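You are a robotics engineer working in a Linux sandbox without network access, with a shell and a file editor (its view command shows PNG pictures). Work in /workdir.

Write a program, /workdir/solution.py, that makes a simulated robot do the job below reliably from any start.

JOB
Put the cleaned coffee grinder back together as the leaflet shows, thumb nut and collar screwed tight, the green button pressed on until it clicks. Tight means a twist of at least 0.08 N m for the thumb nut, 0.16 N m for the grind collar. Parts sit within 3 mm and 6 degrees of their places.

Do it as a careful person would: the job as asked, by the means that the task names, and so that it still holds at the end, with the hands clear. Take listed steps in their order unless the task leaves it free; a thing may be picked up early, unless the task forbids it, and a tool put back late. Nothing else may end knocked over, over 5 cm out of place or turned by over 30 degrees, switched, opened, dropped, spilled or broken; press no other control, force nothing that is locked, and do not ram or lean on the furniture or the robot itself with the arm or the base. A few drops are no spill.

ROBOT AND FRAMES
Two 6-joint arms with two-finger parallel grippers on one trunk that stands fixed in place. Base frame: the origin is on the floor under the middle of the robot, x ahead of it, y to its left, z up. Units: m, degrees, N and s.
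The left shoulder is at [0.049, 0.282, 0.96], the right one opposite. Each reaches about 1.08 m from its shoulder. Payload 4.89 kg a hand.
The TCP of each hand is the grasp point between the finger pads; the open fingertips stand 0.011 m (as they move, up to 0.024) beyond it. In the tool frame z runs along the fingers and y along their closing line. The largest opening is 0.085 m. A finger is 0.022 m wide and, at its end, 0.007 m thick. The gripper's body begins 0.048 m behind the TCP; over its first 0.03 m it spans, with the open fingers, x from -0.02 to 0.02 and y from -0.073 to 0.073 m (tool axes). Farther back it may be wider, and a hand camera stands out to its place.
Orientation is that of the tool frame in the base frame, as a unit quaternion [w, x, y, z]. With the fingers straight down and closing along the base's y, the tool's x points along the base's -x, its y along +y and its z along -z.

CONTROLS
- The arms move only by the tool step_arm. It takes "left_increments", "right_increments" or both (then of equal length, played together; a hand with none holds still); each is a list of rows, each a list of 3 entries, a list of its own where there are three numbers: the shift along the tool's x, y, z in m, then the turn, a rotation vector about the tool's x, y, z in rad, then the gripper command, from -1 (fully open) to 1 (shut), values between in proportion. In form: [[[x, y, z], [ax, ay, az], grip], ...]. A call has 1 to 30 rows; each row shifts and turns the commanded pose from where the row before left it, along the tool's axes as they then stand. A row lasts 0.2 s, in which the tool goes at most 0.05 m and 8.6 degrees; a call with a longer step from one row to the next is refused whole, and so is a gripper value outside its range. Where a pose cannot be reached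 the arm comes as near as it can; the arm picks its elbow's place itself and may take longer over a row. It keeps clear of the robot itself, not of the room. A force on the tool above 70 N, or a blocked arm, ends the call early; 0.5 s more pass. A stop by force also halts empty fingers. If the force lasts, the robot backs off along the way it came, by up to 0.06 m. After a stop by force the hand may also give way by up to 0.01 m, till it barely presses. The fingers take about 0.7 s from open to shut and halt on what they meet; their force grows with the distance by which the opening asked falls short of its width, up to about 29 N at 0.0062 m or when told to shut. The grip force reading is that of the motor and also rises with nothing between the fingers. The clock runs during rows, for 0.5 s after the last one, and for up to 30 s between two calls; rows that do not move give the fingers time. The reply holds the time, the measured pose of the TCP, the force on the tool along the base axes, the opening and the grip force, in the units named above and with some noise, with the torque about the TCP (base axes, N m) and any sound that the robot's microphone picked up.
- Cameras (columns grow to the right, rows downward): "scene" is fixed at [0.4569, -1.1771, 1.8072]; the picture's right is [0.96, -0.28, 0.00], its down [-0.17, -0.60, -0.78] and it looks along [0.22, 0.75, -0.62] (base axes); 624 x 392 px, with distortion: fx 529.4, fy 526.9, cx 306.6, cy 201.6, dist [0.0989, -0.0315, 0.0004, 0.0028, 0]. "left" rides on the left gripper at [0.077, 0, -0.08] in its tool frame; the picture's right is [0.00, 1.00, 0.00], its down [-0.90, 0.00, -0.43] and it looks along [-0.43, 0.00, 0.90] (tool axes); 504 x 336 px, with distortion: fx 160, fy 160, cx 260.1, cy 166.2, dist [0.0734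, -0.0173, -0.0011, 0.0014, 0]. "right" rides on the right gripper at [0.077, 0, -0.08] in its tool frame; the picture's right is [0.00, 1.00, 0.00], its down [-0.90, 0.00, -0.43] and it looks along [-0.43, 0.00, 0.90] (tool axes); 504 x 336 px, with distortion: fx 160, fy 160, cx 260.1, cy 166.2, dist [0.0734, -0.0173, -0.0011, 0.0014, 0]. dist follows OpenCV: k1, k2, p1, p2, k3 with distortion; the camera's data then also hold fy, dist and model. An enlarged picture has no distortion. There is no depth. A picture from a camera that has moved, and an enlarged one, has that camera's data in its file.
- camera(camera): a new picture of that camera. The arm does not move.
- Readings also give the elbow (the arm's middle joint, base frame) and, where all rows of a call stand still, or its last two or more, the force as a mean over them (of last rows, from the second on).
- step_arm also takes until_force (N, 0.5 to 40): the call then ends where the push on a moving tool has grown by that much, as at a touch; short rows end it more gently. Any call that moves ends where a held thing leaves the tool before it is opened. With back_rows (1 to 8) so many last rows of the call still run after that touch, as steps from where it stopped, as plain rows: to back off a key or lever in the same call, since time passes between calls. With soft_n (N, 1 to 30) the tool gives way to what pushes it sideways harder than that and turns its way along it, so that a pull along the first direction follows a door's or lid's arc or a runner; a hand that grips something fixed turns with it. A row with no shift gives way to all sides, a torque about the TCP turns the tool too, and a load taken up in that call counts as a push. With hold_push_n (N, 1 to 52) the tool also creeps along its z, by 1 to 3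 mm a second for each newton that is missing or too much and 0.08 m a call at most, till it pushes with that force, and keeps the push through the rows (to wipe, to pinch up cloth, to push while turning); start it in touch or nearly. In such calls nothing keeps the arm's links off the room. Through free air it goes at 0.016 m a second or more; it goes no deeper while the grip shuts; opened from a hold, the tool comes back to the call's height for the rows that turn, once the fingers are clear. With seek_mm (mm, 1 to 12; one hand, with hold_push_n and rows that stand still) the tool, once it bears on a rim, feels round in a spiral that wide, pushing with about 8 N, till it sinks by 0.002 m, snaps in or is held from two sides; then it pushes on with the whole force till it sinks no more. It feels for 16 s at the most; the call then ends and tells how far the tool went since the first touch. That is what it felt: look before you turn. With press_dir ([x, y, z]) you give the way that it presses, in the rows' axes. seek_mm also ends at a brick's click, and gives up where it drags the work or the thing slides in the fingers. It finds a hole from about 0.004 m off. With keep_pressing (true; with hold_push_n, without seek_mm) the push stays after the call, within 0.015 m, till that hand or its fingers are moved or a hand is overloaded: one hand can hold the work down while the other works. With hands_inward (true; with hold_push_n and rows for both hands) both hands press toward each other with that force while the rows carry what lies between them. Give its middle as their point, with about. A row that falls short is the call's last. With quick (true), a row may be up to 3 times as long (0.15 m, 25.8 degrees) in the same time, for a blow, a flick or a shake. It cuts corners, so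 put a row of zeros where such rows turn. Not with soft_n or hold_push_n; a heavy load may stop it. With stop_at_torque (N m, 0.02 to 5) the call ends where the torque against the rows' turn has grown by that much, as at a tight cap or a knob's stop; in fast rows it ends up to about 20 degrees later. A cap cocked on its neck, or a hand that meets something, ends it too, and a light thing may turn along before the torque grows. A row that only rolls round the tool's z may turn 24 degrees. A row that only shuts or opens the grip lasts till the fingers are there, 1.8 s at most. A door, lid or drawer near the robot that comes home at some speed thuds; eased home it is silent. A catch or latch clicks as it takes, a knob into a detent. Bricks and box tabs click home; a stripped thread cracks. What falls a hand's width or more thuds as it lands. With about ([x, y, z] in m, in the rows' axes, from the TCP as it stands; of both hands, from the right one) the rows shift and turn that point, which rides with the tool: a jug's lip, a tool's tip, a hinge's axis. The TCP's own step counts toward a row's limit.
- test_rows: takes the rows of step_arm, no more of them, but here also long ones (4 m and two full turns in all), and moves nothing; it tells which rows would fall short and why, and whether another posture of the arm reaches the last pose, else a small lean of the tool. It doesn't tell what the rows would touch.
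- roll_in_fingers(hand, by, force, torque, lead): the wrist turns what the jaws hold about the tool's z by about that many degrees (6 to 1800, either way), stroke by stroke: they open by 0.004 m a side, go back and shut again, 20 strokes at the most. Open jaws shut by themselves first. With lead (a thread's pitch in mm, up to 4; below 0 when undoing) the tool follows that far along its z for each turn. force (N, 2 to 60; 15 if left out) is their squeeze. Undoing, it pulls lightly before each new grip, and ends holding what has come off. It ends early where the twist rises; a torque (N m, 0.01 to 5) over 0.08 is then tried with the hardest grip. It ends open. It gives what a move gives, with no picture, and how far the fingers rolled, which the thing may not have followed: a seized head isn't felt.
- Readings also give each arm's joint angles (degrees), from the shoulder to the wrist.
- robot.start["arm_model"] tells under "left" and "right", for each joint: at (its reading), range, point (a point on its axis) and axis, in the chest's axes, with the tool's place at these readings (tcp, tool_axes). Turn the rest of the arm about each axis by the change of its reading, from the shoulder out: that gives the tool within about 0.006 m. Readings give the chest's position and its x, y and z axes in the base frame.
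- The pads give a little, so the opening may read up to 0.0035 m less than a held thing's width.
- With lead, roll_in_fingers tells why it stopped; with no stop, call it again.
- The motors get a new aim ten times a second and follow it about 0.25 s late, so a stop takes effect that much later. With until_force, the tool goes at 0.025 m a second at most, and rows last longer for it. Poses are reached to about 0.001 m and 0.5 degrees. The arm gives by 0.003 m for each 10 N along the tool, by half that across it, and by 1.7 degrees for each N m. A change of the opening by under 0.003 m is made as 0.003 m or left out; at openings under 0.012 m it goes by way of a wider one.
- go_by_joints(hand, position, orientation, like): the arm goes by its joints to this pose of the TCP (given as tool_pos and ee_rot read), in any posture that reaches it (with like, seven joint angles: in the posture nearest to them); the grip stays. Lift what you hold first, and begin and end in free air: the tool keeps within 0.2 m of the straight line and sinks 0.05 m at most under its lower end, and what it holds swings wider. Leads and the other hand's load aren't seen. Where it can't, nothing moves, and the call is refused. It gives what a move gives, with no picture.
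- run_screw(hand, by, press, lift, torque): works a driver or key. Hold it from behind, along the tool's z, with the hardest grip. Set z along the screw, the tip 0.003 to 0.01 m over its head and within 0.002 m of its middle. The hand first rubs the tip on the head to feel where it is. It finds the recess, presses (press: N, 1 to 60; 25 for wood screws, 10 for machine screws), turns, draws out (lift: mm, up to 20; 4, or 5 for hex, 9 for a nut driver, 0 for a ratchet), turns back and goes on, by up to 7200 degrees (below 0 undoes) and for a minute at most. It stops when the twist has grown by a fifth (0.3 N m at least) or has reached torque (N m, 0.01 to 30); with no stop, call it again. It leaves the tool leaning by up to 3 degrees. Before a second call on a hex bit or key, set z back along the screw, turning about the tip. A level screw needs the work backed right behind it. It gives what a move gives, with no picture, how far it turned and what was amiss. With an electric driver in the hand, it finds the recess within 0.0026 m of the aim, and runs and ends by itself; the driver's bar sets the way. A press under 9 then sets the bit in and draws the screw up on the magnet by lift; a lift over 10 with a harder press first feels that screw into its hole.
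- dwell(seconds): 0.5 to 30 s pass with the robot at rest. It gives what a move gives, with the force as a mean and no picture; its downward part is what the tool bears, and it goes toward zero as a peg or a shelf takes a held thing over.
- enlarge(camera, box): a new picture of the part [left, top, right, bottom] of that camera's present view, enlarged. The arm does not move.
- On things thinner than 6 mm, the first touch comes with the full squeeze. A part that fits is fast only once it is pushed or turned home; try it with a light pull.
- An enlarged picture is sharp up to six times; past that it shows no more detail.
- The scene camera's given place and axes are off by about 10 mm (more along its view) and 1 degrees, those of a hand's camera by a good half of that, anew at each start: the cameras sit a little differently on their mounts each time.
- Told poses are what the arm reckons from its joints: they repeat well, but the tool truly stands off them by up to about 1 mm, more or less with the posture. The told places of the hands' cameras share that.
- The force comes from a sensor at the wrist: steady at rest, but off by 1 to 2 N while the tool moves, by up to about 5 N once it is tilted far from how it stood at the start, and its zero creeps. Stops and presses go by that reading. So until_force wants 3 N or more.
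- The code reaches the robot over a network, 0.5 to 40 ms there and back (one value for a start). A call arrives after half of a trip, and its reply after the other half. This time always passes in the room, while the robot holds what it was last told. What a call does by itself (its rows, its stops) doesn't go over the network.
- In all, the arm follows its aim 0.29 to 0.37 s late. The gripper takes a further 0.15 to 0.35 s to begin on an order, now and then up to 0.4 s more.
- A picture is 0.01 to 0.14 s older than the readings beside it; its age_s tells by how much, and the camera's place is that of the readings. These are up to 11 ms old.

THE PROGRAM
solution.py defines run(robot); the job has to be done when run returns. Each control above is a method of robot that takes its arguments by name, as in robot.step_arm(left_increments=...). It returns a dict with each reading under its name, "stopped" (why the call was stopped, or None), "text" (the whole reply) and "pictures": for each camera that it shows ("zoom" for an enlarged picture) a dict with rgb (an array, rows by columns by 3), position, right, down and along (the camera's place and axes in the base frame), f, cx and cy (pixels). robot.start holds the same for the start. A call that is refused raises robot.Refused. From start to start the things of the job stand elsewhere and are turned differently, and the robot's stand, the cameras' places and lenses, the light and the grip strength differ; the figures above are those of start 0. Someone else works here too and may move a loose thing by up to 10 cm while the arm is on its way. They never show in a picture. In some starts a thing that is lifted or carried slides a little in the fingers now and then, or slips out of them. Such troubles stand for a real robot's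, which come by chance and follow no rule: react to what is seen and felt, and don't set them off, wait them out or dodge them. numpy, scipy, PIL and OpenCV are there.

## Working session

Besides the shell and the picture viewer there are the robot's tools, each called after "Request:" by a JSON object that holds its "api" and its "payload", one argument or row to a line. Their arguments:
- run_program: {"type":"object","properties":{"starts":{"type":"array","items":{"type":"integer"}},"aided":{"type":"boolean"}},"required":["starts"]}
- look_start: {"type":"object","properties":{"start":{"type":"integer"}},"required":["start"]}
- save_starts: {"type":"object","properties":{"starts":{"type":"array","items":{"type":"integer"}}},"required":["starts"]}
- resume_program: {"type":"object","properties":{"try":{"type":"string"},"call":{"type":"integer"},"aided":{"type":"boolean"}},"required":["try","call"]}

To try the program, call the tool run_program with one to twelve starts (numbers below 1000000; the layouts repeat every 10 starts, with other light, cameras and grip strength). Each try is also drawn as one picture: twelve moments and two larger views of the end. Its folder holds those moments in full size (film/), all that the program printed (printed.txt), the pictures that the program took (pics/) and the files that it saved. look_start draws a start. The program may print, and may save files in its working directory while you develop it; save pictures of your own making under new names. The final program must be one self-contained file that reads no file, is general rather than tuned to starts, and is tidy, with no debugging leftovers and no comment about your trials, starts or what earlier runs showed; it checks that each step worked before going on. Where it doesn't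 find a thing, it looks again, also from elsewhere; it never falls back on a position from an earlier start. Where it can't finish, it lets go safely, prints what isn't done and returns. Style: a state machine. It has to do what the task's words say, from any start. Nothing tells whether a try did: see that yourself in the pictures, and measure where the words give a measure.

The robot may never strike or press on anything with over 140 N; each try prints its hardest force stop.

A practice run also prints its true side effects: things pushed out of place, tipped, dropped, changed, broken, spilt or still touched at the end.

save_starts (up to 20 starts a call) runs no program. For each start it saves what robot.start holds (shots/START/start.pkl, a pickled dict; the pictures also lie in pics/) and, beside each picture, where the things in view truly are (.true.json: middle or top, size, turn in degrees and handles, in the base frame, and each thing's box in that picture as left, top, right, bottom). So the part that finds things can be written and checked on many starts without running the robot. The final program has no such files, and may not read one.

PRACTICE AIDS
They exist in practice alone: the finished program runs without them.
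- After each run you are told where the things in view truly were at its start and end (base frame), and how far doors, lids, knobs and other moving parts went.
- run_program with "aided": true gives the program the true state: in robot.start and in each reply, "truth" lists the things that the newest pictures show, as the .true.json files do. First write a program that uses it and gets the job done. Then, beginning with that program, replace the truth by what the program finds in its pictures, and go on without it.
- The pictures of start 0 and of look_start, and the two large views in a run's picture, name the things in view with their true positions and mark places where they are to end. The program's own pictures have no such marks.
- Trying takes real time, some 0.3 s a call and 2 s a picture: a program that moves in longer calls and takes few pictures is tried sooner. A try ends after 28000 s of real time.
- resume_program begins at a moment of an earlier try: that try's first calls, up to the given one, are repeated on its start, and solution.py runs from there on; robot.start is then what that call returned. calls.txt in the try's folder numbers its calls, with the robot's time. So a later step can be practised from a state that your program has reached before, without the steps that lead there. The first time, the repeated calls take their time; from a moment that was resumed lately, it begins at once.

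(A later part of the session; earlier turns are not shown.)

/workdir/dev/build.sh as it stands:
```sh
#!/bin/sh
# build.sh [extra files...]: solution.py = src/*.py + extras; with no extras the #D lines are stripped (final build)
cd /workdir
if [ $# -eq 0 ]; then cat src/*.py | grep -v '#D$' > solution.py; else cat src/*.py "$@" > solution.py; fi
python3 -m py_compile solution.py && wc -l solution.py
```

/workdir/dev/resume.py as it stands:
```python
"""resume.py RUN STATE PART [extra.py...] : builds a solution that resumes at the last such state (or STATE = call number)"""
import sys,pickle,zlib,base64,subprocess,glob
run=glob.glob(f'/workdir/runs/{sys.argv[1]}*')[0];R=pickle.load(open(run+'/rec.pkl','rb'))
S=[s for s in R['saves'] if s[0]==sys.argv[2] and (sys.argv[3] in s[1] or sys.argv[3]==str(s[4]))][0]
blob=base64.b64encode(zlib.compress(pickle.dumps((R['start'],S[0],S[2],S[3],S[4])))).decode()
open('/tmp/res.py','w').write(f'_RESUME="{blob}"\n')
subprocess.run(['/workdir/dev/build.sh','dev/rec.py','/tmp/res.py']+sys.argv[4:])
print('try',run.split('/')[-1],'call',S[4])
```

```bash
cd /workdir && cat src/60_job.py
```

```text
# ---------------------------------------------------------------- the job

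# Where the hands look from, one after the other: distance ahead, distance to either side, lean.
STANCES = ((0.72, 0.28, 15), (0.62, 0.45, 5), (0.8, 0.19, 15), (0.6, 0.2, 10))
MOST_VISITS = 14


class State(Enum):
    CALIBRATE = auto()
    SURVEY = auto()
    SEARCH = auto()
    MAKE_ROOM = auto()
    NEXT_PART = auto()
    INSPECT = auto()
    PLAN = auto()
    APPROACH = auto()
    GRASP = auto()
    CARRY = auto()
    SET_DOWN = auto()
    ALIGN = auto()
    SLIDE_IN = auto()
    SEAT = auto()
    RELEASE = auto()
    CHECK = auto()
    NUDGE = auto()
    PRESS = auto()
    SCREW = auto()
    RECOVER = auto()
    FINISH = auto()
    GIVE_UP = auto()
    DONE = auto()


class Trouble(Exception):
    """A step did not go as planned."""


class Assembly:
    """The state machine. Each state is the method of its name, which returns the next state."""

    def __init__(self, robot):
        self.robot = robot
        self.arms = [Arm(robot, "left"), Arm(robot, "right")]
        self.room, self.middle = Room(), 0.0
        self.part = self.move = self.load = self.target = self.let_go_at = None
        self.troubled = False   # something has gone wrong since the last survey
        self.felt = False       # the part was felt to come to rest on its seat
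        self.fast = False       # it has been pressed or screwed home
        self.turned = 0         # how far it has been screwed down
        self.upset = set()      # the parts that may have fallen over
        self.visits = Counter()

    def run(self, state=State.CALIBRATE):
        while state is not State.DONE:
            self.visits[state, self.part] += 1
            if self.visits[state, self.part] > MOST_VISITS:
                state = State.GIVE_UP
            state = self.attempt(getattr(self, state.name.lower())) or State.RECOVER

    def attempt(self, action):
        """What the action returns, or None if it runs into trouble."""
        try:
            return action()
        except (Trouble, self.robot.Refused) as trouble:
            print(f"{self.part.name if self.part else 'grinder'}: {trouble}")
            return None

    # -- helpers

    @property
    def arm(self):
        return self.move.arm

    @property
    def arms_by_choice(self):
        return sorted(self.arms, key=lambda arm: arm is not self.arm)

    @property
    def station(self):
        part, move = self.part, self.move
        return loose_station(part, move.grip, move.spot, False) if move.spot else self.room.seat_station(part, move.grip)

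    @property
    def goal(self):
        """The tool's pose with the held part at its target."""
        return self.target @ self.load.frame.inverse()

    @property
    def shortfall(self):
        """From the target to the held part, in the grinder's axes and in mm."""
        return ((self.arm.pose @ self.load.frame).p - self.target.p) @ self.room.grinder.R / MM

    def near_seat(self, frame):
        return np.linalg.norm(frame.p - self.room.seat(self.part).p) < 0.04

    def travel(self, arm, goal, wary=False):
        """Takes the hand to a pose. It feels its way among the loose parts, and over the last stretch if wary."""
        load = self.load if self.load and arm is self.arm else None
        planner = Planner(arm, self.room)
        start = planner.way_out(arm.pose, arm.opening, load)
        if np.linalg.norm(start.p - arm.pose.p) > MM:
            print(" way out", (start.p - arm.pose.p) / MM)  #D
            arm.go(start, 0.005, until_force=8)
        way = planner.route(start, goal, arm.opening, load)
        if way is None:
            raise Trouble("there is no free way for the arm")
        brisk = way[:-1] if wary else way
        high = max((i + 1 for i, pose in enumerate(brisk) if pose.p[2] > planner.floor(arm.opening, load) - 0.02), default=0)
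        stopped = high and arm.follow(way[:high], rest=2)
        stopped = stopped or way[high:] and arm.follow(way[high:], rest=2, until_force=10)
        if load:
            self.feel_load()
        if stopped:
            raise Trouble(stopped)

    def park(self, keep=None):
        for arm in self.arms:
            goal = Frame(np.array([0.48, 0.5 * arm.outward, 1.2]), tool_axes(15 * arm.outward, 0))
            if arm is not keep and np.linalg.norm(goal.p - arm.pose.p) > 0.02:
                self.travel(arm, goal)

    def take_stance(self, state):
        ahead, aside, lean = STANCES[(self.visits[state, self.part] - 1) % len(STANCES)]
        if any(arm.pose.p[2] < 1.18 for arm in self.arms) and self.room.grinder:
            self.park()
        goals = {arm: Frame(np.array([ahead, self.middle + aside * arm.outward, 1.19]), tool_axes(0, lean))
                 for arm in self.arms}
        for arm in sorted(goals, key=lambda arm: (arm.pose.p[1] - goals[arm].p[1]) * arm.outward):
            if np.linalg.norm(goals[arm].p - arm.pose.p) > 0.05:
                arm.go(goals[arm], TRAVEL_STEP, rest=2)
            if arm.grip > -1:
                arm.set_fingers(FULL_OPENING)

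    def feel_load(self):
        if not self.arm.holding:
            raise Trouble("it slipped out of the fingers")

    def look_at(self, arm, part, frame, radius=None):
        return arm.look(part.middle(frame), radius or 1.3 * part.extent + 0.02, self.room.solids(part))

    def look_for(self, parts, views, places):
        """Takes a closer look at the likeliest spots in each arm's views, and notes the parts found there."""
        loose, tries = self.room.loose, Counter()
        seen = [(score, arm, part, frame) for arm, view in views for part in parts
                for score, frame in sightings(view, part, places, 2 * MM) if score > SIGHTING_SCORE]
        for _, arm, part, frame in sorted(seen, key=lambda sighting: -sighting[0]):
            vacant = all(np.linalg.norm(frame.p - loose[other].p) > max(part.radius, other.radius) for other in loose)
            if vacant and part not in loose and tries[part] < 4:
                tries[part] += 1
                frame = locate_loose(self.look_at(arm, part, frame), part, frame)
                if frame:
                    loose[part] = frame

    def look_for_fallen(self, part, views):
        """Takes a closer look wherever the counter is not bare, and notes where the part most likely lies."""
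        room, tried, found = self.room, [], []
        places = room.places((0.8, self.middle), 0.35, 0.75, 5 * MM)
        seen = [(score, arm, place) for arm, view in views for score, place in odd_places(view, part, places, room.solids())]
        ledges = room.grinder.out(np.array(LEDGES) * MM)
        seen += [(0, min(self.arms, key=lambda arm: np.linalg.norm(arm.pose.p - place)), place) for place in ledges]
        for _, arm, place in sorted(seen, key=lambda sighting: -sighting[0]):
            if all(np.linalg.norm(place - other) > 0.02 for other in tried):
                tried.append(place)
                view = self.look_at(arm, part, Frame(place), 2 * part.extent + 0.03)
                found.append(locate_fallen([view], part, place, 0.6 * part.extent + 0.015))
                if found[-1][1] > CLEAR_SUPPORT:
                    break
        frame, support = max(found, key=lambda result: result[1])
        if support > FAIR_SUPPORT:
            room.loose[part] = frame
            self.upset.add(part)

    def look_from_aside(self, frame, views):
        """Takes a hand to where it sees the part well, and otherwise than in the views. Returns its arm."""
        options = {arm: Planner(arm, self.room, self.part).lookout(self.part, frame, views) for arm in self.arms}
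        arm = min(options, key=lambda arm: options[arm][0] + 3 * np.linalg.norm(arm.pose.p - frame.p))
        self.park(arm)
        self.travel(arm, options[arm][1])
        arm.set_fingers(FULL_OPENING)
        return arm

    def see_load(self):
        """Measures how the part sits in the fingers. Returns whether it has stayed where it was."""
        part, before = self.part, self.load.frame
        self.load.squash = 0.9 * max(1 - self.arm.opening / (2 * part.radius), 0) * bool(self.move.grip.squash)
        view = self.arm.look_in_hand(part.middle(before), 1.3 * part.extent + 0.016)
        frame, quality = locate_in_fingers(view, self.load)
        change = before.inverse() @ frame
        print(" in hand", (frame.p - before.p) / MM, round(change.tilt, 1), round(quality, 2))  #D
        if quality < POOR_FIT:
            raise Trouble("it is not seen in the fingers")
        self.load.frame = frame
        return bool(np.linalg.norm(change.p) < 3 * MM and change.tilt < 3)

    def choose_target(self):
        """Picks the spin at which the held part is best put down. Returns whether there is one."""
        arm, station, grasp = self.arm, self.station, self.load.frame.inverse()
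        planner, targets = Planner(arm, self.room), spins(station.frame, SPINS)
        costs = planner.station_costs(station, self.move.grip, grasp)
        costs += [abs(planner.yaw_change(arm.pose, target @ grasp)) / 600 for target in targets]
        if station.keyed:
            costs[SPINS % 180 != 0] = np.inf
        self.target = targets[costs.argmin()]
        return np.isfinite(costs.min())

    def choose_spot(self):
        """Picks a bare spot for the held part, other than the last one tried."""
        part, tried = self.part, self.move.spot or Frame()
        held = self.arm.pose @ self.load.frame
        for like, place in itertools.product((tried, held), self.room.free_spots(part)):
            self.move.spot = part.resting(place, like.tilt, heading(like.R[:, 2]))
            if np.linalg.norm(tried.p - place) > 0.1 and self.choose_target():
                return
        raise Trouble("there is no bare spot for it")

    def lower_and_let_go(self, depth):
        arm = self.arm
        arm.shift(-depth * UP, 0.003, until_force=4)
        self.load = None
        arm.set_fingers(self.move.grip.wide)
        arm.shift(loose_station(self.part, self.move.grip, self.target, False).track[-1], 0.01)

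    def carry_aside(self):
        self.choose_spot()
        self.travel(self.arm, self.goal.shifted(self.station.track[-1]))

    def see_grinder(self, arm):
        """Measures the grinder's place anew from where the hand is."""
        room = self.room
        blockers = [part.solid(frame) for part, frame in room.loose.items()]
        if self.load:
            blockers.append(self.load.solid(arm.pose))
        seat = room.seat(self.part).p
        views = [arm.look((seat + room.grinder.out((0.02, 0, 0.12))) / 2, 0.12, blockers),
                 arm.look(seat, self.part.radius + 0.025, blockers)]
        frame, _ = best_shift(views, room.edges, room.grinder, level_shifts(6 * MM, 0.5 * MM), 0.5 * MM)
        frame, quality = fit_edges(views, room.edges, frame, (3, 3, 0.5, 0, 0, 2))
        print(" grinder", (frame.p - room.grinder.p) / MM, round(frame.yaw - room.grinder.yaw, 2), round(quality, 2))  #D
        shift = frame.p - room.grinder.p
        if quality < (POOR_FIT if np.linalg.norm(shift) < 2 * MM else FAIR_FIT):
            raise Trouble("the grinder is not where it was")
        room.grinder = frame.shifted(-shift * UP * ramp(quality, GOOD_FIT, CLEAR_FIT))

    # -- states

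    def calibrate(self):
        views = [View(picture, told_camera(picture)) for picture in self.robot.start["pictures"].values()]
        near = spot_red_housing(views, COUNTER_HEIGHT)
        self.middle = 0 if near is None else near[1]
        self.take_stance(State.CALIBRATE)
        return State.SURVEY if all([arm.calibrate() for arm in self.arms]) else State.CALIBRATE

    def survey(self):
        room = self.room
        self.take_stance(State.SURVEY)
        wide = [arm.look() for arm in self.arms]
        near = spot_red_housing(wide, COUNTER_HEIGHT)
        if near is None:
            return State.SURVEY
        grinder = find_grinder([arm.look(near + 0.1 * UP, 0.18) for arm in self.arms], near, room.edges, room.grinder)
        if not grinder:
            return State.SURVEY
        print("grinder", grinder.p / MM, grinder.yaw)  #D
        room.grinder, self.middle, self.troubled = grinder, grinder.p[1], False
        room.leaflet, room.wall = room.leaflet or find_leaflet(wide, grinder), room.wall or find_wall(wide, grinder)
        del self.visits[State.SURVEY, self.part], self.visits[State.SEARCH, self.part]
        return State.SEARCH

    def search(self):
        room, stances = self.room, self.visits[State.SEARCH, self.part]
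        self.take_stance(State.SEARCH)
        known, room.loose = room.loose, room.loose if stances > 1 else {}
        tiles = [(arm, arm.look(np.array([x, arm.pose.p[1] + y, room.counter]), 0.16, room.solids()))
                 for arm in self.arms for x in (0.66, 0.93) for y in (-0.17, 0.17)]
        self.look_for(room.missing, tiles, room.places((0.8, self.middle), 0.35, 0.75))
        room.loose = {**known, **room.loose}
        if self.part in room.missing:
            self.look_for_fallen(self.part, tiles)
        print("missing", [p.name for p in room.missing])  #D
        if room.missing and stances < len(STANCES):
            return State.SEARCH
        return State.NEXT_PART if self.part else State.MAKE_ROOM

    def make_room(self):
        room = self.room
        move = plan_slide(room, self.arms)
        if not move.arm or self.visits[State.MAKE_ROOM, self.part] > 3:
            return State.NEXT_PART
        arm, hold = move.arm, room.grinder @ move.grasp
        print(" slide", arm.side, (move.spot.p - room.grinder.p) / MM, move.spot.yaw - room.grinder.yaw, move.cost)  #D
        self.park(arm)
        arm.set_fingers(move.grip.wide)
        self.travel(arm, hold.shifted(SLIDE_HOVER * UP))
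        if not arm.go(hold, 0.005, until_force=6):
            arm.set_fingers(0)
            arm.bear_on(UP, 11)
            way = [frame @ move.grasp for frame in slide(room.grinder, move.spot, 28)]
            arm.bear_on(UP, 11, [frame @ hold.inverse() @ arm.pose for frame in way], rest=2)
            print(" dragged", (arm.pose.p - way[-1].p) / MM, arm.force, self.robot.truth.get("grinder body"))  #D
            arm.bear_on(-UP, 3, rest=12, soft_n=1)
            print(" settled", (arm.pose.p - way[-1].p) / MM, tool_angles(arm.pose), arm.force, self.robot.truth.get("grinder body"))  #D
            arm.set_fingers(move.grip.wide)
            room.grinder = move.spot
        arm.shift(SLIDE_HOVER * UP, 0.008)
        return State.SURVEY

    def next_part(self):
        room = self.room
        if room.fitted == LEAFLET_ORDER:
            return State.FINISH
        part = self.part = LEAFLET_ORDER[len(room.fitted)]
        if self.troubled:
            return State.SURVEY
        if part not in room.loose:
            return State.SEARCH
        frame = room.loose[part]
        return State.PLAN if frame.upright and (part not in self.upset or self.near_seat(frame)) else State.INSPECT

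    def inspect(self):
        """Looks from two sides which way up a part lies."""
        part, loose, views = self.part, self.room.loose, []
        for _ in range(2):
            frame = loose[part]
            place = part.middle(frame) * LEVEL + (frame.p[2] - part.lift(frame.tilt)) * UP
            views.append(self.look_at(self.look_from_aside(frame, views), part, frame, 1.5 * part.extent + 0.03))
            loose[part], support = locate_fallen(views, part, place, part.extent)
            print(" truly", (part.middle(loose[part]) - true_thing(self).get("centre", 0)) / MM, true_thing(self).get("tilt"))  #D
            if support < FAIR_SUPPORT:
                del loose[part]
                return State.SEARCH
        if loose[part].upright:
            self.upset.discard(part)
        return State.PLAN

    def plan(self):
        room = self.room
        move = plan_move(room, self.arms, self.part)
        move = move if move.arm else plan_clearing(room, self.arms, self.part)
        if not move.arm:
            raise Trouble("no hand can take it to its seat")
        self.move, self.part = move, move.part
        print("====", self.part.name, self.arm.side, tool_angles(room.loose[self.part] @ move.grasp), move.grip.width, move.grip.lean, round(move.cost, 2), move.spot and (move.spot.p, round(move.spot.tilt)))  #D
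        return State.APPROACH

    def approach(self):
        arm, part, move, room = self.arm, self.part, self.move, self.room
        before = room.loose[part]
        self.park(arm)
        arm.set_fingers(move.grip.wide)
        self.travel(arm, (before @ move.grasp).shifted(loose_station(part, move.grip, before, True).track[-1]))
        frame = locate_loose(self.look_at(arm, part, before), part, before)
        if not frame and self.near_seat(before):
            return State.CHECK
        if not frame:
            del room.loose[part]
            self.look_for([part], [(arm, self.look_at(arm, part, before, 0.15))], room.places(before.p, 0.13, 0.13))
            return State.NEXT_PART
        room.loose[part] = frame
        moved = np.linalg.norm(frame.p - before.p) > 5 * MM or np.abs(frame.R - before.R).max() > 0.07
        return State.PLAN if moved else State.GRASP

    def grasp(self):
        arm, part, grip = self.arm, self.part, self.move.grip
        frame = self.room.loose[part]
        goal, hover = frame @ self.move.grasp, loose_station(part, grip, frame, True).track[-1]
        arm.go(goal, 0.005, goal.shifted(hover), rest=1, until_force=6)
        if np.linalg.norm(arm.pose.p - goal.p) > 3 * MM:
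            arm.go(goal.shifted(hover), 0.01)
            raise Trouble("the hand met something on its way down")
        if grip.height < 1 and frame.p[2] < self.room.counter + 3 * MM:
            growth = fingertip_reach(grip.width * MM) - fingertip_reach(grip.wide)
            arm.shift(-(growth + 4 * MM) * UP, MM, until_force=3)
            print(" counter", (arm.pose.p - goal.p) / MM, arm.force)  #D
            arm.shift(-growth * arm.pose.R[2, 2] * UP)
        arm.set_fingers(*np.linspace(grip.width + grip.squash + 3, grip.width, 5) * MM if grip.squash else [0])
        print(" width", arm.opening, arm.read("grasp_force"), arm.force, (arm.pose.p - goal.p) / MM)  #D
        load, self.felt = Load(part, arm.pose.inverse() @ frame), False
        caught = arm.holding and arm.opening < grip.slack - 4 * MM
        stuck = caught and arm.shift(hover, 0.005, rest=1, until_force=10) and arm.holding
        self.fast = bool(stuck and not part.pitch)
        if stuck or not caught or not arm.holding:
            self.room.misses[grip] += 1
            self.upset.add(part)
            arm.set_fingers(grip.wide)
            arm.go(goal.shifted(hover), 0.01, rest=2)
            return State.NEXT_PART if not (stuck and self.near_seat(frame)) else State.SCREW if part.pitch else State.CHECK
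        self.turned = 0
        self.load = load
        del self.room.loose[part]
        return State.CARRY

    def carry(self):
        arm = self.arm
        if not self.choose_target():
            raise Trouble("it cannot be put down as it is held")
        hover = self.goal.shifted(self.station.track[-1])
        self.travel(arm, hover if self.move.spot else Planner(arm, self.room).vantage(hover, arm.opening, self.load))
        return State.SET_DOWN if self.move.spot else State.ALIGN

    def set_down(self):
        arm = self.arm
        unmoved = self.attempt(self.see_load)
        if unmoved is False:
            return State.CARRY
        if arm.go(self.goal.shifted((5 + self.move.grip.drop) * MM * UP), 0.004, until_force=4) and unmoved:
            raise Trouble("something stands on the spot meant for it")
        self.room.loose[self.part] = self.target
        self.lower_and_let_go(0.012)
        return State.NEXT_PART

    def align(self):
        before = self.room.grinder
        self.see_grinder(self.arm)
        self.target = self.room.grinder @ before.inverse() @ self.target
        if not self.see_load():
            return State.CARRY
        self.travel(self.arm, self.goal.shifted(self.station.track[-1]), wary=True)
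        return State.SLIDE_IN if self.part is CUP else State.SEAT

    def slide_in(self):
        """Slides the cup between the rails until it touches the housing, then back to its place."""
        arm, front = self.arm, self.room.grinder.R[:, 0]
        hover, start = arm.pose, self.goal.shifted((CUP_SLIDE * front + 2 * UP) * MM)
        if not arm.go(start, 0.003, until_force=5):
            arm.go(start.shifted(-(CUP_SLIDE + 7) * MM * front), 0.0015, start, until_force=4)
            print(" in", self.shortfall)  #D
            self.feel_load()
            if self.shortfall[0] < 0:
                arm.shift(3 * MM * front, rest=1)
                self.felt = bool(arm.shift(-6 * MM * UP, 0.001, until_force=4))
                print(" down", self.shortfall)  #D
                return State.RELEASE
            arm.go(start, 0.003, until_force=8)
        arm.go(hover, 0.005, until_force=8)
        return State.CARRY

    def seat(self):
        """Lowers the part until it rests, or as far as the fingers can follow it."""
        arm, part, release = self.arm, self.part, self.move.grip.release
        rest, width, hover = release + part.proud, arm.opening, self.goal.shifted(self.station.track[-1])
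        limit = rest + (9 if release else 2.5)
        touched = arm.go(self.goal.shifted((release or rest - 4) * MM * UP), 0.003 if part is GUARD else 0.002, hover, until_force=5)
        print(" down", self.shortfall, arm.force)  #D
        if self.shortfall[2] > limit and arm.holding:
            arm.bear_on(-UP, 6, seek_mm=3)
            print(" sought", self.shortfall, arm.force)  #D
        kept = arm.holding and abs(arm.opening - width) < 4 * MM
        if self.shortfall[2] < limit or not kept:
            self.felt = bool(touched and kept and not release)
            return State.RELEASE
        if arm.shift((hover.p - arm.pose.p) * UP, 0.004, until_force=15):
            return State.RELEASE
        if self.station.keyed:
            tries = self.visits[State.SEAT, part]
            self.load.frame = spins(self.load.frame, [4 * tries * (-1) ** tries])[0]
        return State.CARRY

    def release(self):
        arm, part = self.arm, self.part
        away = self.goal.shifted(self.station.track[2])
        self.load, self.room.loose[part] = None, self.room.seat(part).shifted(part.proud * MM * UP)
        arm.set_fingers(self.move.grip.slack)
        arm.shift(max(away.p[2] - arm.pose.p[2], 0) * UP, 0.008, rest=2)
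        self.let_go_at = arm.pose
        return State.CHECK

    def check(self):
        """Looks whether the part sits in its place, if need be from two sides."""
        arm, part, room, views = self.arm, self.part, self.room, []
        for again in (False, True):
            if again:
                arm = self.look_from_aside(room.seat(part), views)
                self.see_grinder(arm)
            place = room.seat(part).shifted((0 if self.fast else part.proud) * MM * UP)
            views.append(self.look_at(arm, part, place))
            frame, quality = locate_on_seat(views, part, place, FAIR_FIT if self.felt else GOOD_FIT)
            print(" sits", place.into(frame.p) / MM, round(frame.tilt, 1), round(quality, 2), self.felt)  #D
            seen = quality > (POOR_FIT if self.felt and again else FAIR_FIT)
            if seen and np.linalg.norm(frame.p - place.p) < 3 * MM and frame.tilt < 5:
                if part.proud and not self.fast:
                    return State.SCREW if part.pitch else State.PRESS
                room.fitted += (part,)
                del room.loose[part]
                return State.NEXT_PART
        room.loose[part] = frame
        if not seen:
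            del room.loose[part]
            raise Trouble("it is not on its seat")
        return State.NUDGE if self.move.grip.squash and self.visits[State.NUDGE, part] < 3 else State.NEXT_PART

    def nudge(self):
        """Presses lightly on a soft part that lies cocked on its seat, with a fingertip on either side."""
        arm, part, move = self.arm, self.part, self.move
        hover, touch = self.let_go_at, self.room.seat(part).shifted(part.height * UP) @ move.grasp
        self.park(arm)
        arm.set_fingers(move.grip.width * MM)
        self.travel(arm, hover)
        arm.shift((touch.p - hover.p - 2 * MM) * UP, 0.002, until_force=5)
        print(" nudge", (arm.pose.p - touch.p)[2] / MM, arm.force)  #D
        arm.go(hover, 0.008)
        arm.set_fingers(move.grip.slack)
        return State.CHECK

    def press(self):
        """Presses the button on with the shut fingertips, harder and harder until it clicks."""
        arm, pose = plan_press(self.room, self.arms_by_choice, self.part)
        if not arm:
            raise Trouble("no hand can press it")
        print(" press with", arm.side, tool_angles(pose))  #D
        self.move.arm = arm
        self.park(arm)
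        arm.set_fingers(0)
        self.travel(arm, pose.shifted(0.015 * UP))
        arm.sounds = ""
        arm.go(pose.shifted(-4 * MM * UP), 0.003, until_force=4)
        for force in (18, 28, 40, 52):
            arm.bear_on(-UP, force)
            print(" press", (arm.pose.p - pose.p) / MM, arm.force)  #D
            self.fast = self.felt = "snap" in arm.sounds or "click" in arm.sounds
            if self.fast:
                break
        arm.go(pose.shifted(TOUCH_HOVER * UP), 0.008)
        arm.set_fingers(self.move.grip.slack)
        return State.CHECK if self.fast else State.NEXT_PART

    def screw(self):
        """Turns the part down its thread, stroke by stroke, until it is tight."""
        part, room, slack = self.part, self.room, self.move.grip.slack
        arm, stroke = plan_stroke(room, self.arms_by_choice, part)
        if not arm:
            raise Trouble("no hand can turn it")
        self.move.arm, before = arm, room.grinder
        print(" stroke", arm.side, len(stroke), tool_angles(stroke[0]))  #D
        self.park(arm)
        arm.set_fingers(slack)
        self.travel(arm, stroke[0].shifted(0.035 * UP))
        self.see_grinder(arm)
        axis, stroke = room.grinder.p, [frame.shifted(-before.p) for frame in stroke]
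        if arm.go(stroke[0].shifted(axis), 0.005, until_force=6):
            raise Trouble("the hand met something on its way down")
        needed, sweep = 360 * part.proud / part.pitch, (len(stroke) - 1) * TURN_STEP
        most = max(needed, self.turned) + 1000
        while self.turned < most and not self.fast:
            arm.set_fingers(0)
            start, step = arm.pose, TURN_STEP if self.turned + sweep < needed - 150 else TURN_STEP / 2
            stopped = arm.follow([start.swung(axis, -angle).shifted(-(0.3 + part.pitch * angle / 360) * MM * UP)
                                  for angle in np.arange(step, sweep + 1, step)], stop_at_torque=part.torque + 0.04)
            done = (tool_angles(start)[0] - tool_angles(arm.pose)[0] + 20) % 360 - 20
            self.turned, strain = self.turned + done, arm.force
            print(" turned", round(self.turned), arm.force, arm.read("wrist_torque")[2], arm.opening)  #D
            arm.set_fingers(slack)
            axis = axis + (strain - arm.force) * LEVEL * ARM_GIVE / 2
            arm.follow([frame.shifted(axis) for frame in stroke[max(0, round(done / TURN_STEP))::-1]], rest=1)
            self.fast = self.felt = bool(stopped and self.tighten(axis))
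        room.grinder = Frame(axis, room.grinder.R)
        arm.shift(0.035 * UP, 0.008, rest=2)
        return State.CHECK if self.fast else State.NEXT_PART

    def tighten(self, axis):
        """Turns on in small steps, up to a firm stop or till the fingers slip. Returns whether the part is tight."""
        arm, snug = self.arm, 1.5 * self.part.torque
        start, idle, twists, firm = arm.pose, arm.steady_twist(axis), [0], False
        arm.set_fingers(0)
        while not firm and len(twists) < (55 if max(twists) > 0.85 * snug else 20):
            arm.follow([arm.pose.swung(axis, -0.8)], rest=2)
            twists.append(arm.twist(axis) - idle)
            print(round(twists[-1], 2), end=" ")  #D
            firm = twists[-1] > snug + 0.08 and arm.steady_twist(axis) - idle > snug + 0.05
        arm.set_fingers(self.move.grip.slack)
        arm.go(start, rest=1)
        return firm or sorted(twists)[-10] > snug

    def recover(self):
        """Has what is held put aside, and then everything looked over anew."""
        self.troubled = True
        self.upset.add(self.part)
        if not self.load:
            return State.SURVEY
        self.arm.follow([], rest=4)
        if self.arm.holding:
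            self.choose_spot()
            return State.CARRY
        if not self.move.spot and np.hypot(*self.shortfall[:2]) < 15:
            return State.RELEASE
        self.load = None
        return State.SURVEY

    def give_up(self):
        if self.load:
            self.attempt(self.carry_aside)
            self.attempt(lambda: self.lower_and_let_go(self.arm.pose.p[2] - self.room.counter))
        return State.FINISH

    def finish(self):
        if self.room.grinder:
            self.attempt(self.park)
        left = [part.name for part in LEAFLET_ORDER if part not in self.room.fitted]
        print(f"Not done: still to be fitted are {', '.join(left)}." if left else "The grinder is put together.")
        return State.DONE


def run(robot):
    Assembly(robot).run()
```

```bash
cd /workdir && cat src/40_plan.py
```

```text
# ---------------------------------------------------------------- planning

MOST_LEAN, MOST_TURN = 70, 108
RELAY_COST, SLIDE_COST, BLIND_COST, HOPELESS = 4.0, 5.0, 3.0, 20.0
SLIDE_HOVER, TOUCH_HOVER, CUP_SLIDE = 0.05, 0.03, 30
CROSSING_HEIGHT, OPEN_HEIGHT, BERTH = 0.096, 1.19, 0.013
BOWS = np.vstack([0 * UP] + [out * radial(np.arange(0, 360, 45)) for out in (0.025, 0.06, 0.12)])


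def hand_spheres(opening):
    """Spheres (x, y, z, radius) in the tool frame: those of the fingertips and those of the rest."""
    half, tip = opening / MM / 2, fingertip_reach(opening) / MM
    tips = [(x, half + 3.5, tip - z, 3.5) for x in (-8, 0, 8) for z in (3.2, 12, 23, 34)]
    tips += [(0, half + 7, tip - z, 6.5) for z in (13, 24)]
    links = np.vstack([np.linspace((7, half + 8, tip - 38, 7), (7, half + 26, tip - 51, 7), 3),
                       np.linspace((5, half + 26, tip - 51, 8), (5, 55 + half / 6, -64 - half / 1.85, 9), 4)[1:],
                       np.linspace((14, half + 7, tip - 44, 6), (14, 13, -77, 6), 4)])
    rest = np.vstack([links, links * (-1, 1, 1, 1), (0, 20, -70, 21), (0, 12, -100, 31), (-44, 8, -88, 15), (-44, 8, -104, 15)])
    middle = [(82, 0, -91, 21), (58, 0, -108, 14)] + [(0, 0, -z, 41) for z in (122, 160, 200)]
    mirror = np.array([1, -1, 1, 1])
    return np.vstack([tips, tips * mirror]) * MM, np.vstack([rest, rest * mirror, middle]) * MM


def stack(frames):
    return np.array([frame.p for frame in frames]), np.array([frame.R for frame in frames])


def tool_angles(frame):
    return Rotation.from_matrix(frame.R @ tool_axes(0, 0)).as_euler("ZYX", True)


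def angle_change(a, b, about=0.0):
    """The change of the tool's angles between two frames, with the turn about the vertical nearest to `about`."""
    return wrap(tool_angles(b) - tool_angles(a) - (about, 0, 0)) + (about, 0, 0)


def blend(a, b, rows, change):
    shares = np.arange(1, rows + 1) / rows
    turns = Rotation.from_euler("ZYX", tool_angles(a) + np.outer(shares, change), True).as_matrix() @ tool_axes(0, 0)
    return [Frame(a.p + (b.p - a.p) * share, R) for share, R in zip(shares, turns)]


@dataclass
class Load:
    """A part in the fingers, with its frame in the tool frame."""
    part: Part
    frame: Frame
    squash: float = 0  # the share of its width by which it is squeezed

    def solid(self, tool):
        return self.part.solid(tool @ self.frame)

    def edges(self, eye):
        rows, across = self.part.edges(eye), self.frame.R[1]
        rows[:, POINT] -= np.outer(rows[:, POINT] @ across * self.squash, across)
        return rows

    def spheres(self):
        rings = [np.c_[radial(np.arange(0, 360, 30)) * (r1 - 2) + UP * z, np.full(12, 2)]
                 for _, r1, z0, z1 in self.part.tubes for z in (z0 + 2, z1 - 2)]
        spheres = np.vstack(rings) * MM
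        return np.c_[self.frame.out(spheres[:, :3]), spheres[:, 3]]


def grasps(part, grips=()):
    """The ways to hold a part from above: each a grip, and the tool frame in the frame of the part."""
    for grip, lean in itertools.product(grips or part.grips, LEANS):
        axes, tip = tool_axes(0, lean), fingertip_reach(grip.width * MM)
        lead = np.clip(0.4 * lean, -6, 6) * (not grip.offset) if grip.width else 8.5 * np.sign(lean)
        contact, corner = axes @ (lead * MM, 0, tip), axes @ (np.sign(lean) * 11 * MM, 0, tip)
        slant = 0.01 * np.tan(np.radians(lean)) * bool(grip.offset)
        grasp = Frame(np.array([slant - contact[0], grip.offset * MM, grip.height * MM - corner[2]]), axes)
        if not grip.width or keeps_off(part, grip, grasp):
            yield replace(grip, lean=lean, cost=grip.cost + ((lean + 3) / 25) ** 2), grasp


def keeps_off(part, grip, grasp):
    """Whether only the fingertips touch the part."""
    spheres = hand_spheres(grip.width * MM)[1]
    return (part.solid(grasp.inverse()).distance(spheres[:, :3]) > spheres[:, 3]).all()


def fallen_grasps(part, before, after):
    """The ways to hold a part that is to go from one tilt to another: across its waist, or by its two ends."""
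    (width, height), pads = part.waist, grid(span(6, 1), [0], np.arange(3, 14))
    leans = np.arange(max(before, after) - MOST_LEAN + 2, min(before, after) + MOST_LEAN, 5 if before - after > 95 else 10).round()
    for lean in np.r_[leans, -leans]:
        axes, ups = tool_axes(0, lean), turn("y", -np.sign(lean) * np.array([before, after])) @ UP
        corners = height * UP + (pads[:, None] + [(-8, 0, -3), (8, 0, -3)]) @ axes.T
        taken, put = (corners @ ups.T).min(1).T - 3 + [[part.lift(before) / MM], [part.lift(after) / MM]]
        costs = (13 - pads[:, 2] + np.abs(pads[:, 0]) / 2 - np.minimum(put, 0)) / 8 + HOPELESS * (taken < 0.5)
        best = costs.argmin()
        grip = Grip(width, taken[best], squash=part.grips[0].squash, cost=costs[best], lean=lean, drop=max(-put[best], 0))
        grasp = Frame(height * MM * UP + axes @ (pads[best] * MM - fingertip_reach(width * MM) * UP), axes)
        if keeps_off(part, grip, grasp):
            yield grip, grasp
    if abs(before - 90) < 5 and abs(after - 90) < 5 and part.height < FULL_OPENING:
        beyond = min(part.radius - 1.5 * MM, 0.03 - part.radius) - fingertip_reach(part.height)
        grasp = Frame(np.array([0, -beyond, part.height / 2]), turn("x", 90))
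        yield Grip(part.height / MM, 1.5, cost=2), Frame(R=turn("z", 90)) @ grasp


def spins(frame, angles):
    return [frame @ Frame(R=R) for R in turn("z", angles)]


@dataclass
class Station:
    """Where a part is taken or put: its frame there and its shifts on the way in, the last one first."""
    frame: Frame
    track: list
    taking: bool = False
    keyed: bool = False


@dataclass
class Room:
    """Where things stand, as far as it is known."""
    grinder: Frame = None
    leaflet: Frame = None
    wall: Frame = None
    loose: dict = field(default_factory=dict)
    fitted: tuple = ()
    misses: Counter = field(default_factory=Counter)  # how often each grip has failed

    @property
    def counter(self):
        return self.grinder.p[2]

    @property
    def missing(self):
        return [part for part in LEAFLET_ORDER if part not in self.fitted and part not in self.loose]

    def seat(self, part):
        return self.grinder @ Frame(np.array(part.seat) * MM)

    def seat_station(self, part, grip):
        clear = max(part.entry + 12, part.height / MM - grip.height + 12)
        track = [(0, 0, grip.release), (0, 0, (grip.release + clear) / 2), (0, 0, clear)]
        if part is CUP:
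            track += [(CUP_SLIDE, 0, 0), (CUP_SLIDE, 0, 18)]
        return Station(self.seat(part), np.array(track) @ self.grinder.R.T * MM, keyed=part is RING)

    def at_step(self, part):
        """The room as it will be when it is this part's turn."""
        before = LEAFLET_ORDER[:LEAFLET_ORDER.index(part)]
        return replace(self.without(before), fitted=before)

    def solids(self, without=None):
        solids = [Solid(self.grinder, GRINDER_BOXES, () if without is CHAMBER else GRINDER_TUBES)]
        solids += [part.solid(self.seat(part)) for part in self.fitted if part is not without]
        solids += [Solid(frame, tubes=part.tubes, margin=4 * MM) for part, frame in self.loose.items() if part is not without]
        if self.leaflet:
            solids.append(leaflet_solid(self.leaflet))
        return solids

    def edges(self, eye):
        """The edges in sight of the grinder and of the part that bears the next one, in the grinder's frame."""
        seats = {part: Frame(np.array(part.seat) * MM) for part in self.fitted}
        groups = {None: np.vstack([rim_edges(), housing_edges(eye), plate_edges(eye, BUTTON not in seats)])}
        for part in [part for part in self.fitted if part.bears][-1:]:
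            groups[part] = part.edges(seats[part].into(eye))
            groups[part][:, POINT] += seats[part].p
        return np.vstack([rows[~hidden(rows[:, POINT], eye, [p.solid(seats[p]) for p in seats if p is not owner])]
                          for owner, rows in groups.items()])

    def clearance(self, points, solids):
        gap = points[..., 2] - self.counter
        if self.wall:
            gap = np.minimum(gap, -self.wall.into(points)[..., 0] - 5 * MM)
        for solid in solids:
            near = np.linalg.norm(points - solid.frame.p, axis=-1) < solid.size + 0.1
            gap[near] = np.minimum(gap[near], solid.distance(points[near]))
        return gap

    def inset(self, points):
        """How far points lie behind the counter's front edge."""
        return self.wall.into(points)[..., 0] + COUNTER_DEPTH

    def places(self, middle, depth, width, step=2 * MM):
        """A grid on the counter that spans so far to either side of a point."""
        places = grid(middle[0] + span(depth, step), middle[1] + span(width, step), [self.counter])
        return places[np.abs(self.inset(places) - COUNTER_DEPTH / 2) < COUNTER_DEPTH / 2 - 5 * MM]

    def free_spots(self, part):
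        """Bare places on the counter, well apart, the roomy ones between the arms first."""
        spots, chosen = grid(np.arange(0.6, 0.92, 0.02), self.grinder.p[1] + span(0.5, 0.02), [self.counter]), []
        flat = np.min([solid.distance(spots) for solid in self.solids(part)], 0) - part.extent
        merit = np.minimum(flat, 0.07) - 0.1 * np.abs(spots[:, 1]) - 0.1 * spots[:, 0]
        bare = (flat > 0.025) & (self.inset(spots) > 0.07)
        for spot in spots[bare][np.argsort(-merit[bare])]:
            if all(np.linalg.norm(spot - other) > 0.07 for other in chosen):
                chosen.append(spot)
        return chosen

    def without(self, parts):
        return replace(self, loose={part: frame for part, frame in self.loose.items() if part not in parts})

    def can_slide_grinder(self, goal):
        rim = grid(np.linspace(-60, 140, 11), span(70, 17.5), [14]) * MM
        points = np.vstack([frame.out(rim) for frame in slide(self.grinder, goal, 6)])
        others = [solid.distance(points).min() for solid in self.solids()[1 + len(self.fitted):]]
        return (min(others, default=1) > 0.012 and self.wall.into(points)[:, 0].max() < -0.02
                and self.inset(goal.out(rim)).min() > 0.02)


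def slide(a, b, steps):
    return [Frame(a.p + (b.p - a.p) * share, turn("z", wrap(b.yaw - a.yaw) * share) @ a.R)
            for share in np.arange(1, steps + 1) / steps]


def loose_station(part, grip, frame, taking):
    clear = (part.height - grip.height * MM if frame.upright or grip.offset else 1.3 * part.radius) + 0.025
    heights = [0 if taking else (3 + grip.drop) * MM, clear / 2, clear]
    return Station(frame, np.outer(heights, frame.R[:, 2] if grip.offset else UP), taking)


class Planner:
    """Judges tool poses for one arm and finds ways between them."""

    def __init__(self, arm, room, without=None):
        self.kinematics, self.room, self.solids = arm.kinematics, room, room.solids(without)

    def costs(self, p, R, opening, load=None, berth=0.0):
        """A cost for each tool pose: 0 with room and reach to spare, infinite where it cannot be taken."""
        spare, _, roll, (centre, knuckle, forearm_end, elbow) = self.kinematics.solve(p, R)
        lean = np.degrees(np.arccos(np.clip(-R[:, 2, 2], -1, 1)))
        cost = 3 * ramp(spare, 0.04, 0.008) ** 2 + ramp(np.abs(roll), 160, 173) + 2 * ramp(lean, 40, MOST_LEAN) ** 2
        cost[(spare < 0.008) | (np.abs(roll) > 173) | (lean > MOST_LEAN)] = np.inf
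        alive = np.isfinite(cost)
        if not alive.any():
            return cost
        tips, rest = hand_spheres(opening)
        groups = [(tips, -0.001, 0.0), (rest, 0.002, 0.014)] + ([(load.spheres(), 0.005, 0.015)] if load else [])
        groups = [(p[alive, None] + spheres[:, :3] @ R[alive].swapaxes(1, 2), spheres[:, 3], least, ample)
                  for spheres, least, ample in groups]
        arm = np.stack([centre, knuckle, *np.linspace(forearm_end, elbow, 6)], 1)[alive]
        for points, radii, least, ample in groups + [(arm, 0.06, 0.005, 0.03)]:
            gap = (self.room.clearance(points, self.solids) - radii).min(1)
            cost[alive] += np.where(gap < least + np.resize(berth, len(p))[alive], np.inf, 2 * ramp(gap, ample, least) ** 2)
        return cost

    def station_costs(self, station, grip, grasp):
        """For each spin of the part, the worst cost of the tool's poses along the station's track."""
        p, R = stack([frame @ grasp for frame in spins(station.frame, SPINS)])
        slant = np.abs(R[:, 2, 1]) * station.frame.lying
        worst = np.where(slant > slant.min() + 0.06, np.inf, 0)
        for shift in station.track:
            alive = np.isfinite(worst)
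            if alive.any():
                cost = self.costs(p[alive] + shift, R[alive], grip.wide if station.taking else grip.slack)
                worst[alive] = np.maximum(worst[alive], cost)
        if station.taking and np.isfinite(worst.min()):
            sight = np.linspace(station.frame.p + 6 * MM * UP, p + station.track[-1] + R @ CAMERA_MOUNT.p, 24)
            worst += BLIND_COST * (self.room.clearance(sight, self.solids).min(0) < 4 * MM)
        return worst

    def vantage(self, hover, opening, load):
        """A pose near the hovering one from which the camera sees the seat of the held part."""
        shifts = np.unique([radial(angle) * out + UP * rise for angle in range(0, 360, 45)
                            for out in (0, 0.02, 0.04, 0.07, 0.1) for rise in (0, 0.02, 0.05)], axis=0)
        poses = [hover.shifted(shift) for shift in shifts]
        points = self.room.seat(load.part).out(radial(np.arange(0, 360, 20)) * load.part.radius)
        covered = [hidden(points, pose.out(CAMERA_MOUNT.p), [hand_solid(pose, opening), load.solid(pose)]).mean()
                   for pose in poses]
        costs = self.costs(*stack(poses), opening, load) + 20 * np.linalg.norm(shifts, axis=1) + 6 * np.array(covered)
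        return poses[costs.argmin()] if np.isfinite(costs.min()) else hover

    def lookout(self, part, frame, views):
        """A cost and a pose for a slanting look at a part: at one of its ends if it lies, and not as in the views."""
        middle, options = part.middle(frame), grid(*[span(0.18, 0.06)] * 2, (0.08, 0.14, 0.22), range(0, 360, 45), (0, 20))
        p, R = middle + options[:, :3], tool_axes(*options[:, 3:].T)
        local = ((middle + radial(np.arange(0, 360, 90)) * part.extent)[None] - p[:, None]) @ R
        framed = (unit(CAMERA_MOUNT.into(local))[..., 2] > 0.78).all(1)
        framed[framed] = ~hidden(local[framed], CAMERA_MOUNT.p, [hand_solid(Frame(), FULL_OPENING)]).any(1)
        p, R = p[framed], R[framed]
        rays = p + R @ CAMERA_MOUNT.p - middle
        sight = middle + np.linspace(0.1, 1, 24)[:, None, None] * rays
        costs = (self.costs(p, R, FULL_OPENING, berth=BERTH) + 15 * np.linalg.norm(rays, axis=1)
                 + 12 * np.abs(unit(rays)[:, 2] - 0.75) - 4 * np.abs(unit(rays) @ (frame.R[:, 2] * LEVEL))
                 + 3 * BLIND_COST * ramp(self.room.clearance(sight, self.solids).min(0), part.radius, 0)
                 + sum(4 * ramp(unit(rays) @ unit(view.camera.p - middle), 0.5, 1) for view in views))
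        return costs.min(), Frame(p[costs.argmin()], R[costs.argmin()])

    def yaw_change(self, a, b):
        """The turn about the vertical from one pose to another that the wrist's roll allows."""
        _, pan, roll, _ = self.kinematics.solve(*stack([a, b]))
        return np.diff(pan + roll)[0]

    def leg(self, a, b, bow, per_row=1):
        """Frames from one pose to another, so many to a row, on a way whose middle is shifted by the bow."""
        change = angle_change(a, b, self.yaw_change(a, b))
        length = np.linalg.norm(b.p - a.p) + np.linalg.norm(bow)
        count = per_row * int(max(length / TRAVEL_STEP, np.linalg.norm(change) / TURN_STEP, 3 * bow.any()) + 1)
        return [frame.shifted(4 * i * (count - i) / count ** 2 * bow) for i, frame in enumerate(blend(a, b, count, change), 1)]

    def way_out(self, start, opening, load):
        """The nearest pose over or behind the start that counts as free."""
        back = unit((self.kinematics.base - start.p) * LEVEL)
        steps = sorted(itertools.product(np.arange(0, 0.09, 0.005), (0, 0.005, 0.015, 0.03)), key=lambda s: s[0] + 3 * s[1])
        poses = [start.shifted(rise * UP + draw * back) for rise, draw in steps]
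        return poses[np.isfinite(self.costs(*stack(poses), opening, load)).argmax()]

    def retreat(self, start, opening, load):
        """Poses half a row apart that lead up and then back into the open, as far as the way is free."""
        back, slopes = unit((self.kinematics.base - start.p) * LEVEL), np.linspace(0, np.pi / 2, 7)
        steps = (np.outer(np.cos(slopes), UP) + np.outer(np.sin(slopes), back)) * TRAVEL_STEP / 2
        poses = [start]
        while poses[-1].p[2] < OPEN_HEIGHT or (self.kinematics.base - poses[-1].p) @ back > 0.45:
            options = [poses[-1].shifted(step) for step in steps]
            costs = np.minimum(self.costs(*stack(options), opening, load, BERTH), self.costs(*stack(options), opening, load) + 3)
            costs += slopes * (0.3 if poses[-1].p[2] < OPEN_HEIGHT else -0.3)
            if not np.isfinite(costs.min()):
                break
            poses.append(options[costs.argmin()])
        return poses

    def floor(self, opening, load):
        """The TCP's height from which the hand and its load pass over all loose parts."""
        return self.room.counter + CROSSING_HEIGHT + (np.hypot(*load.frame.p[::2]) if load else fingertip_reach(opening))

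    def route(self, start, goal, opening, load):
        """The shortest free way, or None. It crosses over the tops of the loose parts if it can."""
        def length(pair):
            a, b = ups[pair[0]].p, downs[pair[1]].p
            low = max(self.floor(opening, load) - min(a[2], b[2]), 0) * (np.linalg.norm((a - b)[:2]) > 0.05)
            return sum(pair) * TRAVEL_STEP / 2 + np.linalg.norm(a - b) + 5 * low

        limit = min(self.costs(*stack([start, goal]), opening, load).max() + 1.5, 9)
        ups, downs = (self.retreat(end, opening, load) for end in (start, goal))
        pairs = sorted(itertools.product(range(0, len(ups), 2), range(0, len(downs), 2)), key=length)
        for bow, (up, down) in itertools.product(BOWS, pairs):
            across = self.leg(ups[up], downs[down], bow)
            p, R = stack(self.leg(ups[up], downs[down], bow, 3))
            berth = np.minimum(np.linalg.norm([p - start.p, p - goal.p], axis=2).min(0) / 3, BERTH)
            if self.costs(p, R, opening, load, berth).max() <= limit:
                return ups[2:up + 1:2] + across + downs[:down:2][::-1]
        return None


@dataclass
class Move:
    """Which arm takes a part, how it holds it, and the spot where it sets it down if not on its seat."""
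    cost: float = np.inf
    arm: "Arm" = None
    part: Part = None
    grip: Grip = None
    grasp: Frame = None
    spot: Frame = None


def cheapest(*moves):
    return min([Move(), *moves], key=lambda move: move.cost)


def direct_move(room, arms, part, source, spot=None):
    best = Move()
    ways = grasps(part) if source.upright or not part.waist else fallen_grasps(part, source.tilt, spot.tilt)
    for (grip, grasp), arm in itertools.product(ways, arms):
        if grip.cost >= min(best.cost, HOPELESS):
            continue
        planner = Planner(arm, room, part)
        take = planner.station_costs(loose_station(part, grip, source, True), grip, grasp)
        if grip.cost + take.min() < best.cost:
            target = loose_station(part, grip, spot, False) if spot else room.seat_station(part, grip)
            swing = np.abs(wrap(source.yaw + SPINS[:, None] - target.frame.yaw - SPINS)) / 600
            if target.keyed:
                swing[(SPINS[:, None] - SPINS) % 180 != 0] = np.inf
            cost = take + (planner.station_costs(target, grip, grasp) + swing).min(1) + grip.cost + room.misses[grip]
            best = cheapest(best, Move(cost.min(), arm, part, grip, Frame(R=turn("z", SPINS[cost.argmin()])) @ grasp, spot))
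    return best


def relay(room, arms, part, best, stages):
    """The move, or else the first of two that go by way of a spot to a goal, if they are much easier."""
    for spot, goal in stages:
        later = RELAY_COST + direct_move(room, arms, part, spot, goal).cost if best.cost > RELAY_COST else np.inf
        if later < best.cost - 0.5:
            first = direct_move(room, arms, part, room.loose[part], spot)
            best = cheapest(best, replace(first, cost=first.cost + later))
    return best


def plan_move(room, arms, part):
    """The next move towards the part's seat. One that has fallen over is first turned so far that it ends standing."""
    source, places = room.loose[part], room.free_spots(part)[:6]
    if source.upright:
        return relay(room, arms, part, direct_move(room, arms, part, source), [(Frame(place), None) for place in places])
    best, short = Move(), max(source.tilt - MOST_TURN, 0)
    layings = list(itertools.product(places[:4], range(0, 360, 45)))
    if np.tan(np.radians(short)) < 2 * part.radius / part.height:
        spots = [part.resting(place, short, yaw) for place, yaw in layings] if short else map(Frame, places)
        best = cheapest(*[direct_move(room, arms, part, source, spot) for spot in spots])
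    tilt = source.tilt if source.lying else part.rests[0]
    return relay(room, arms, part, best, [(part.resting(place, tilt, yaw), part.resting(place, max(tilt - MOST_TURN, 0), yaw))
                                          for place, yaw in layings])


def plan_clearing(room, arms, part):
    """A move that takes a neighbour out of the way of a part that no hand can get at."""
    def gap(place):
        return np.linalg.norm(place - room.loose[part].p)

    near = sorted((other for other, frame in room.loose.items() if other is not part and frame.upright),
                  key=lambda other: gap(room.loose[other].p) - other.radius - other.height / 2)
    for count, other in enumerate(near[:3], 1):
        if plan_move(room.without(near[:count]), arms, part).arm:
            places = [place for place in room.free_spots(other) if gap(place) > 0.2]
            return cheapest(*[direct_move(room, arms, other, room.loose[other], Frame(place)) for place in places[:6]])
    return Move()


def hardship(room, arms, part, taking):
    """The cost of the easiest way to take a part, or to seat it."""
    best, room = HOPELESS, room.at_step(part)
    for (grip, grasp), arm in itertools.product(grasps(part), arms):
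        if grip.cost < best - 0.2:
            station = loose_station(part, grip, room.loose[part], True) if taking else room.seat_station(part, grip)
            best = min(best, grip.cost + Planner(arm, room, part).station_costs(station, grip, grasp).min())
    return best


def plan_press(room, arms, part):
    """An arm, rather the first, and its tool frame with the shut fingertips on top of the part."""
    best, station = (np.inf, None, None), Station(room.seat(part).shifted(part.height * UP), np.outer([0, TOUCH_HOVER], UP))
    for (grip, grasp), arm in itertools.product(grasps(part, [FINGERTIPS]), arms):
        cost = Planner(arm, room, part).station_costs(station, grip, grasp) + grip.cost + 0.5 * arms.index(arm)
        if cost.min() < best[0]:
            best = cost.min(), arm, spins(station.frame, SPINS)[cost.argmin()] @ grasp
    return best[1:]


def plan_slide(room, arms):
    """A move of the grinder by its chamber that is worth its while, where the hands have too little room."""
    steps = [(part, True) for part in room.loose]
    steps += [(part, False) for part in (BUTTON, CUP, GUARD, LID) if part not in room.fitted]
    costs = {step: hardship(room, arms, *step) for step in steps}
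    steps.sort(key=lambda step: -costs[step])
    best = Move(sum(costs.values()) - SLIDE_COST)
    if costs[steps[0]] < SLIDE_COST:
        return best
    middle, shifts = room.grinder.out((0.02, 0, 0)), radial(np.arange(0, 360, 45))
    for angle, shift in itertools.product((0, -22, 22, -45, 45), np.vstack([0 * UP, 0.035 * shifts, 0.07 * shifts])):
        goal = room.grinder.swung(middle, angle).shifted(shift)
        cost = (angle / 25) ** 2 + (np.linalg.norm(shift) / 0.04) ** 2 if room.can_slide_grinder(goal) else np.inf
        for step in steps:
            if cost < best.cost:
                cost += hardship(replace(room, grinder=goal), arms, *step)
        for (grip, grasp), arm, spin in itertools.product(grasps(CHAMBER), arms, (-90, 90)):
            if cost + grip.cost / 2 < best.cost:
                grasp = Frame(R=turn("z", spin)) @ grasp
                worst = max(Planner(arm, replace(room, grinder=frame), CHAMBER).costs(
                    *stack([frame @ grasp, (frame @ grasp).shifted(SLIDE_HOVER * UP)]), grip.wide).max()
                    for frame in (room.grinder, goal))
                best = cheapest(best, Move(cost + (grip.cost + worst) / 2, arm, CHAMBER, grip, grasp, goal))
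    return best


def plan_stroke(room, arms, part):
    """An arm, rather the first, and its tool frames, a row apart, for a long clockwise stroke round a screwed part."""
    best, station = (np.inf, None, None), Station(room.seat(part).shifted(1.5 * MM * UP), np.outer([0, 0.035], UP))
    for (grip, grasp), arm in itertools.product(grasps(part), arms):
        costs = Planner(arm, room, part).station_costs(station, grip, grasp)
        for rows in (24, 18, 14, 10, 6):
            windows = (np.arange(len(SPINS))[:, None] - np.arange(rows + 1)) % len(SPINS)
            cost = costs[windows].max(1) + grip.cost + 30 / rows + 0.5 * arms.index(arm)
            if cost.min() < best[0]:
                best = cost.min(), arm, [frame @ grasp for frame in spins(station.frame, SPINS[windows[cost.argmin()]])]
    return best[1:]
```

```bash
cd /workdir && python3 dev/resume.py 035_start70 recover 63
```

```text
2169 solution.py
try 035_start70 call 63
```

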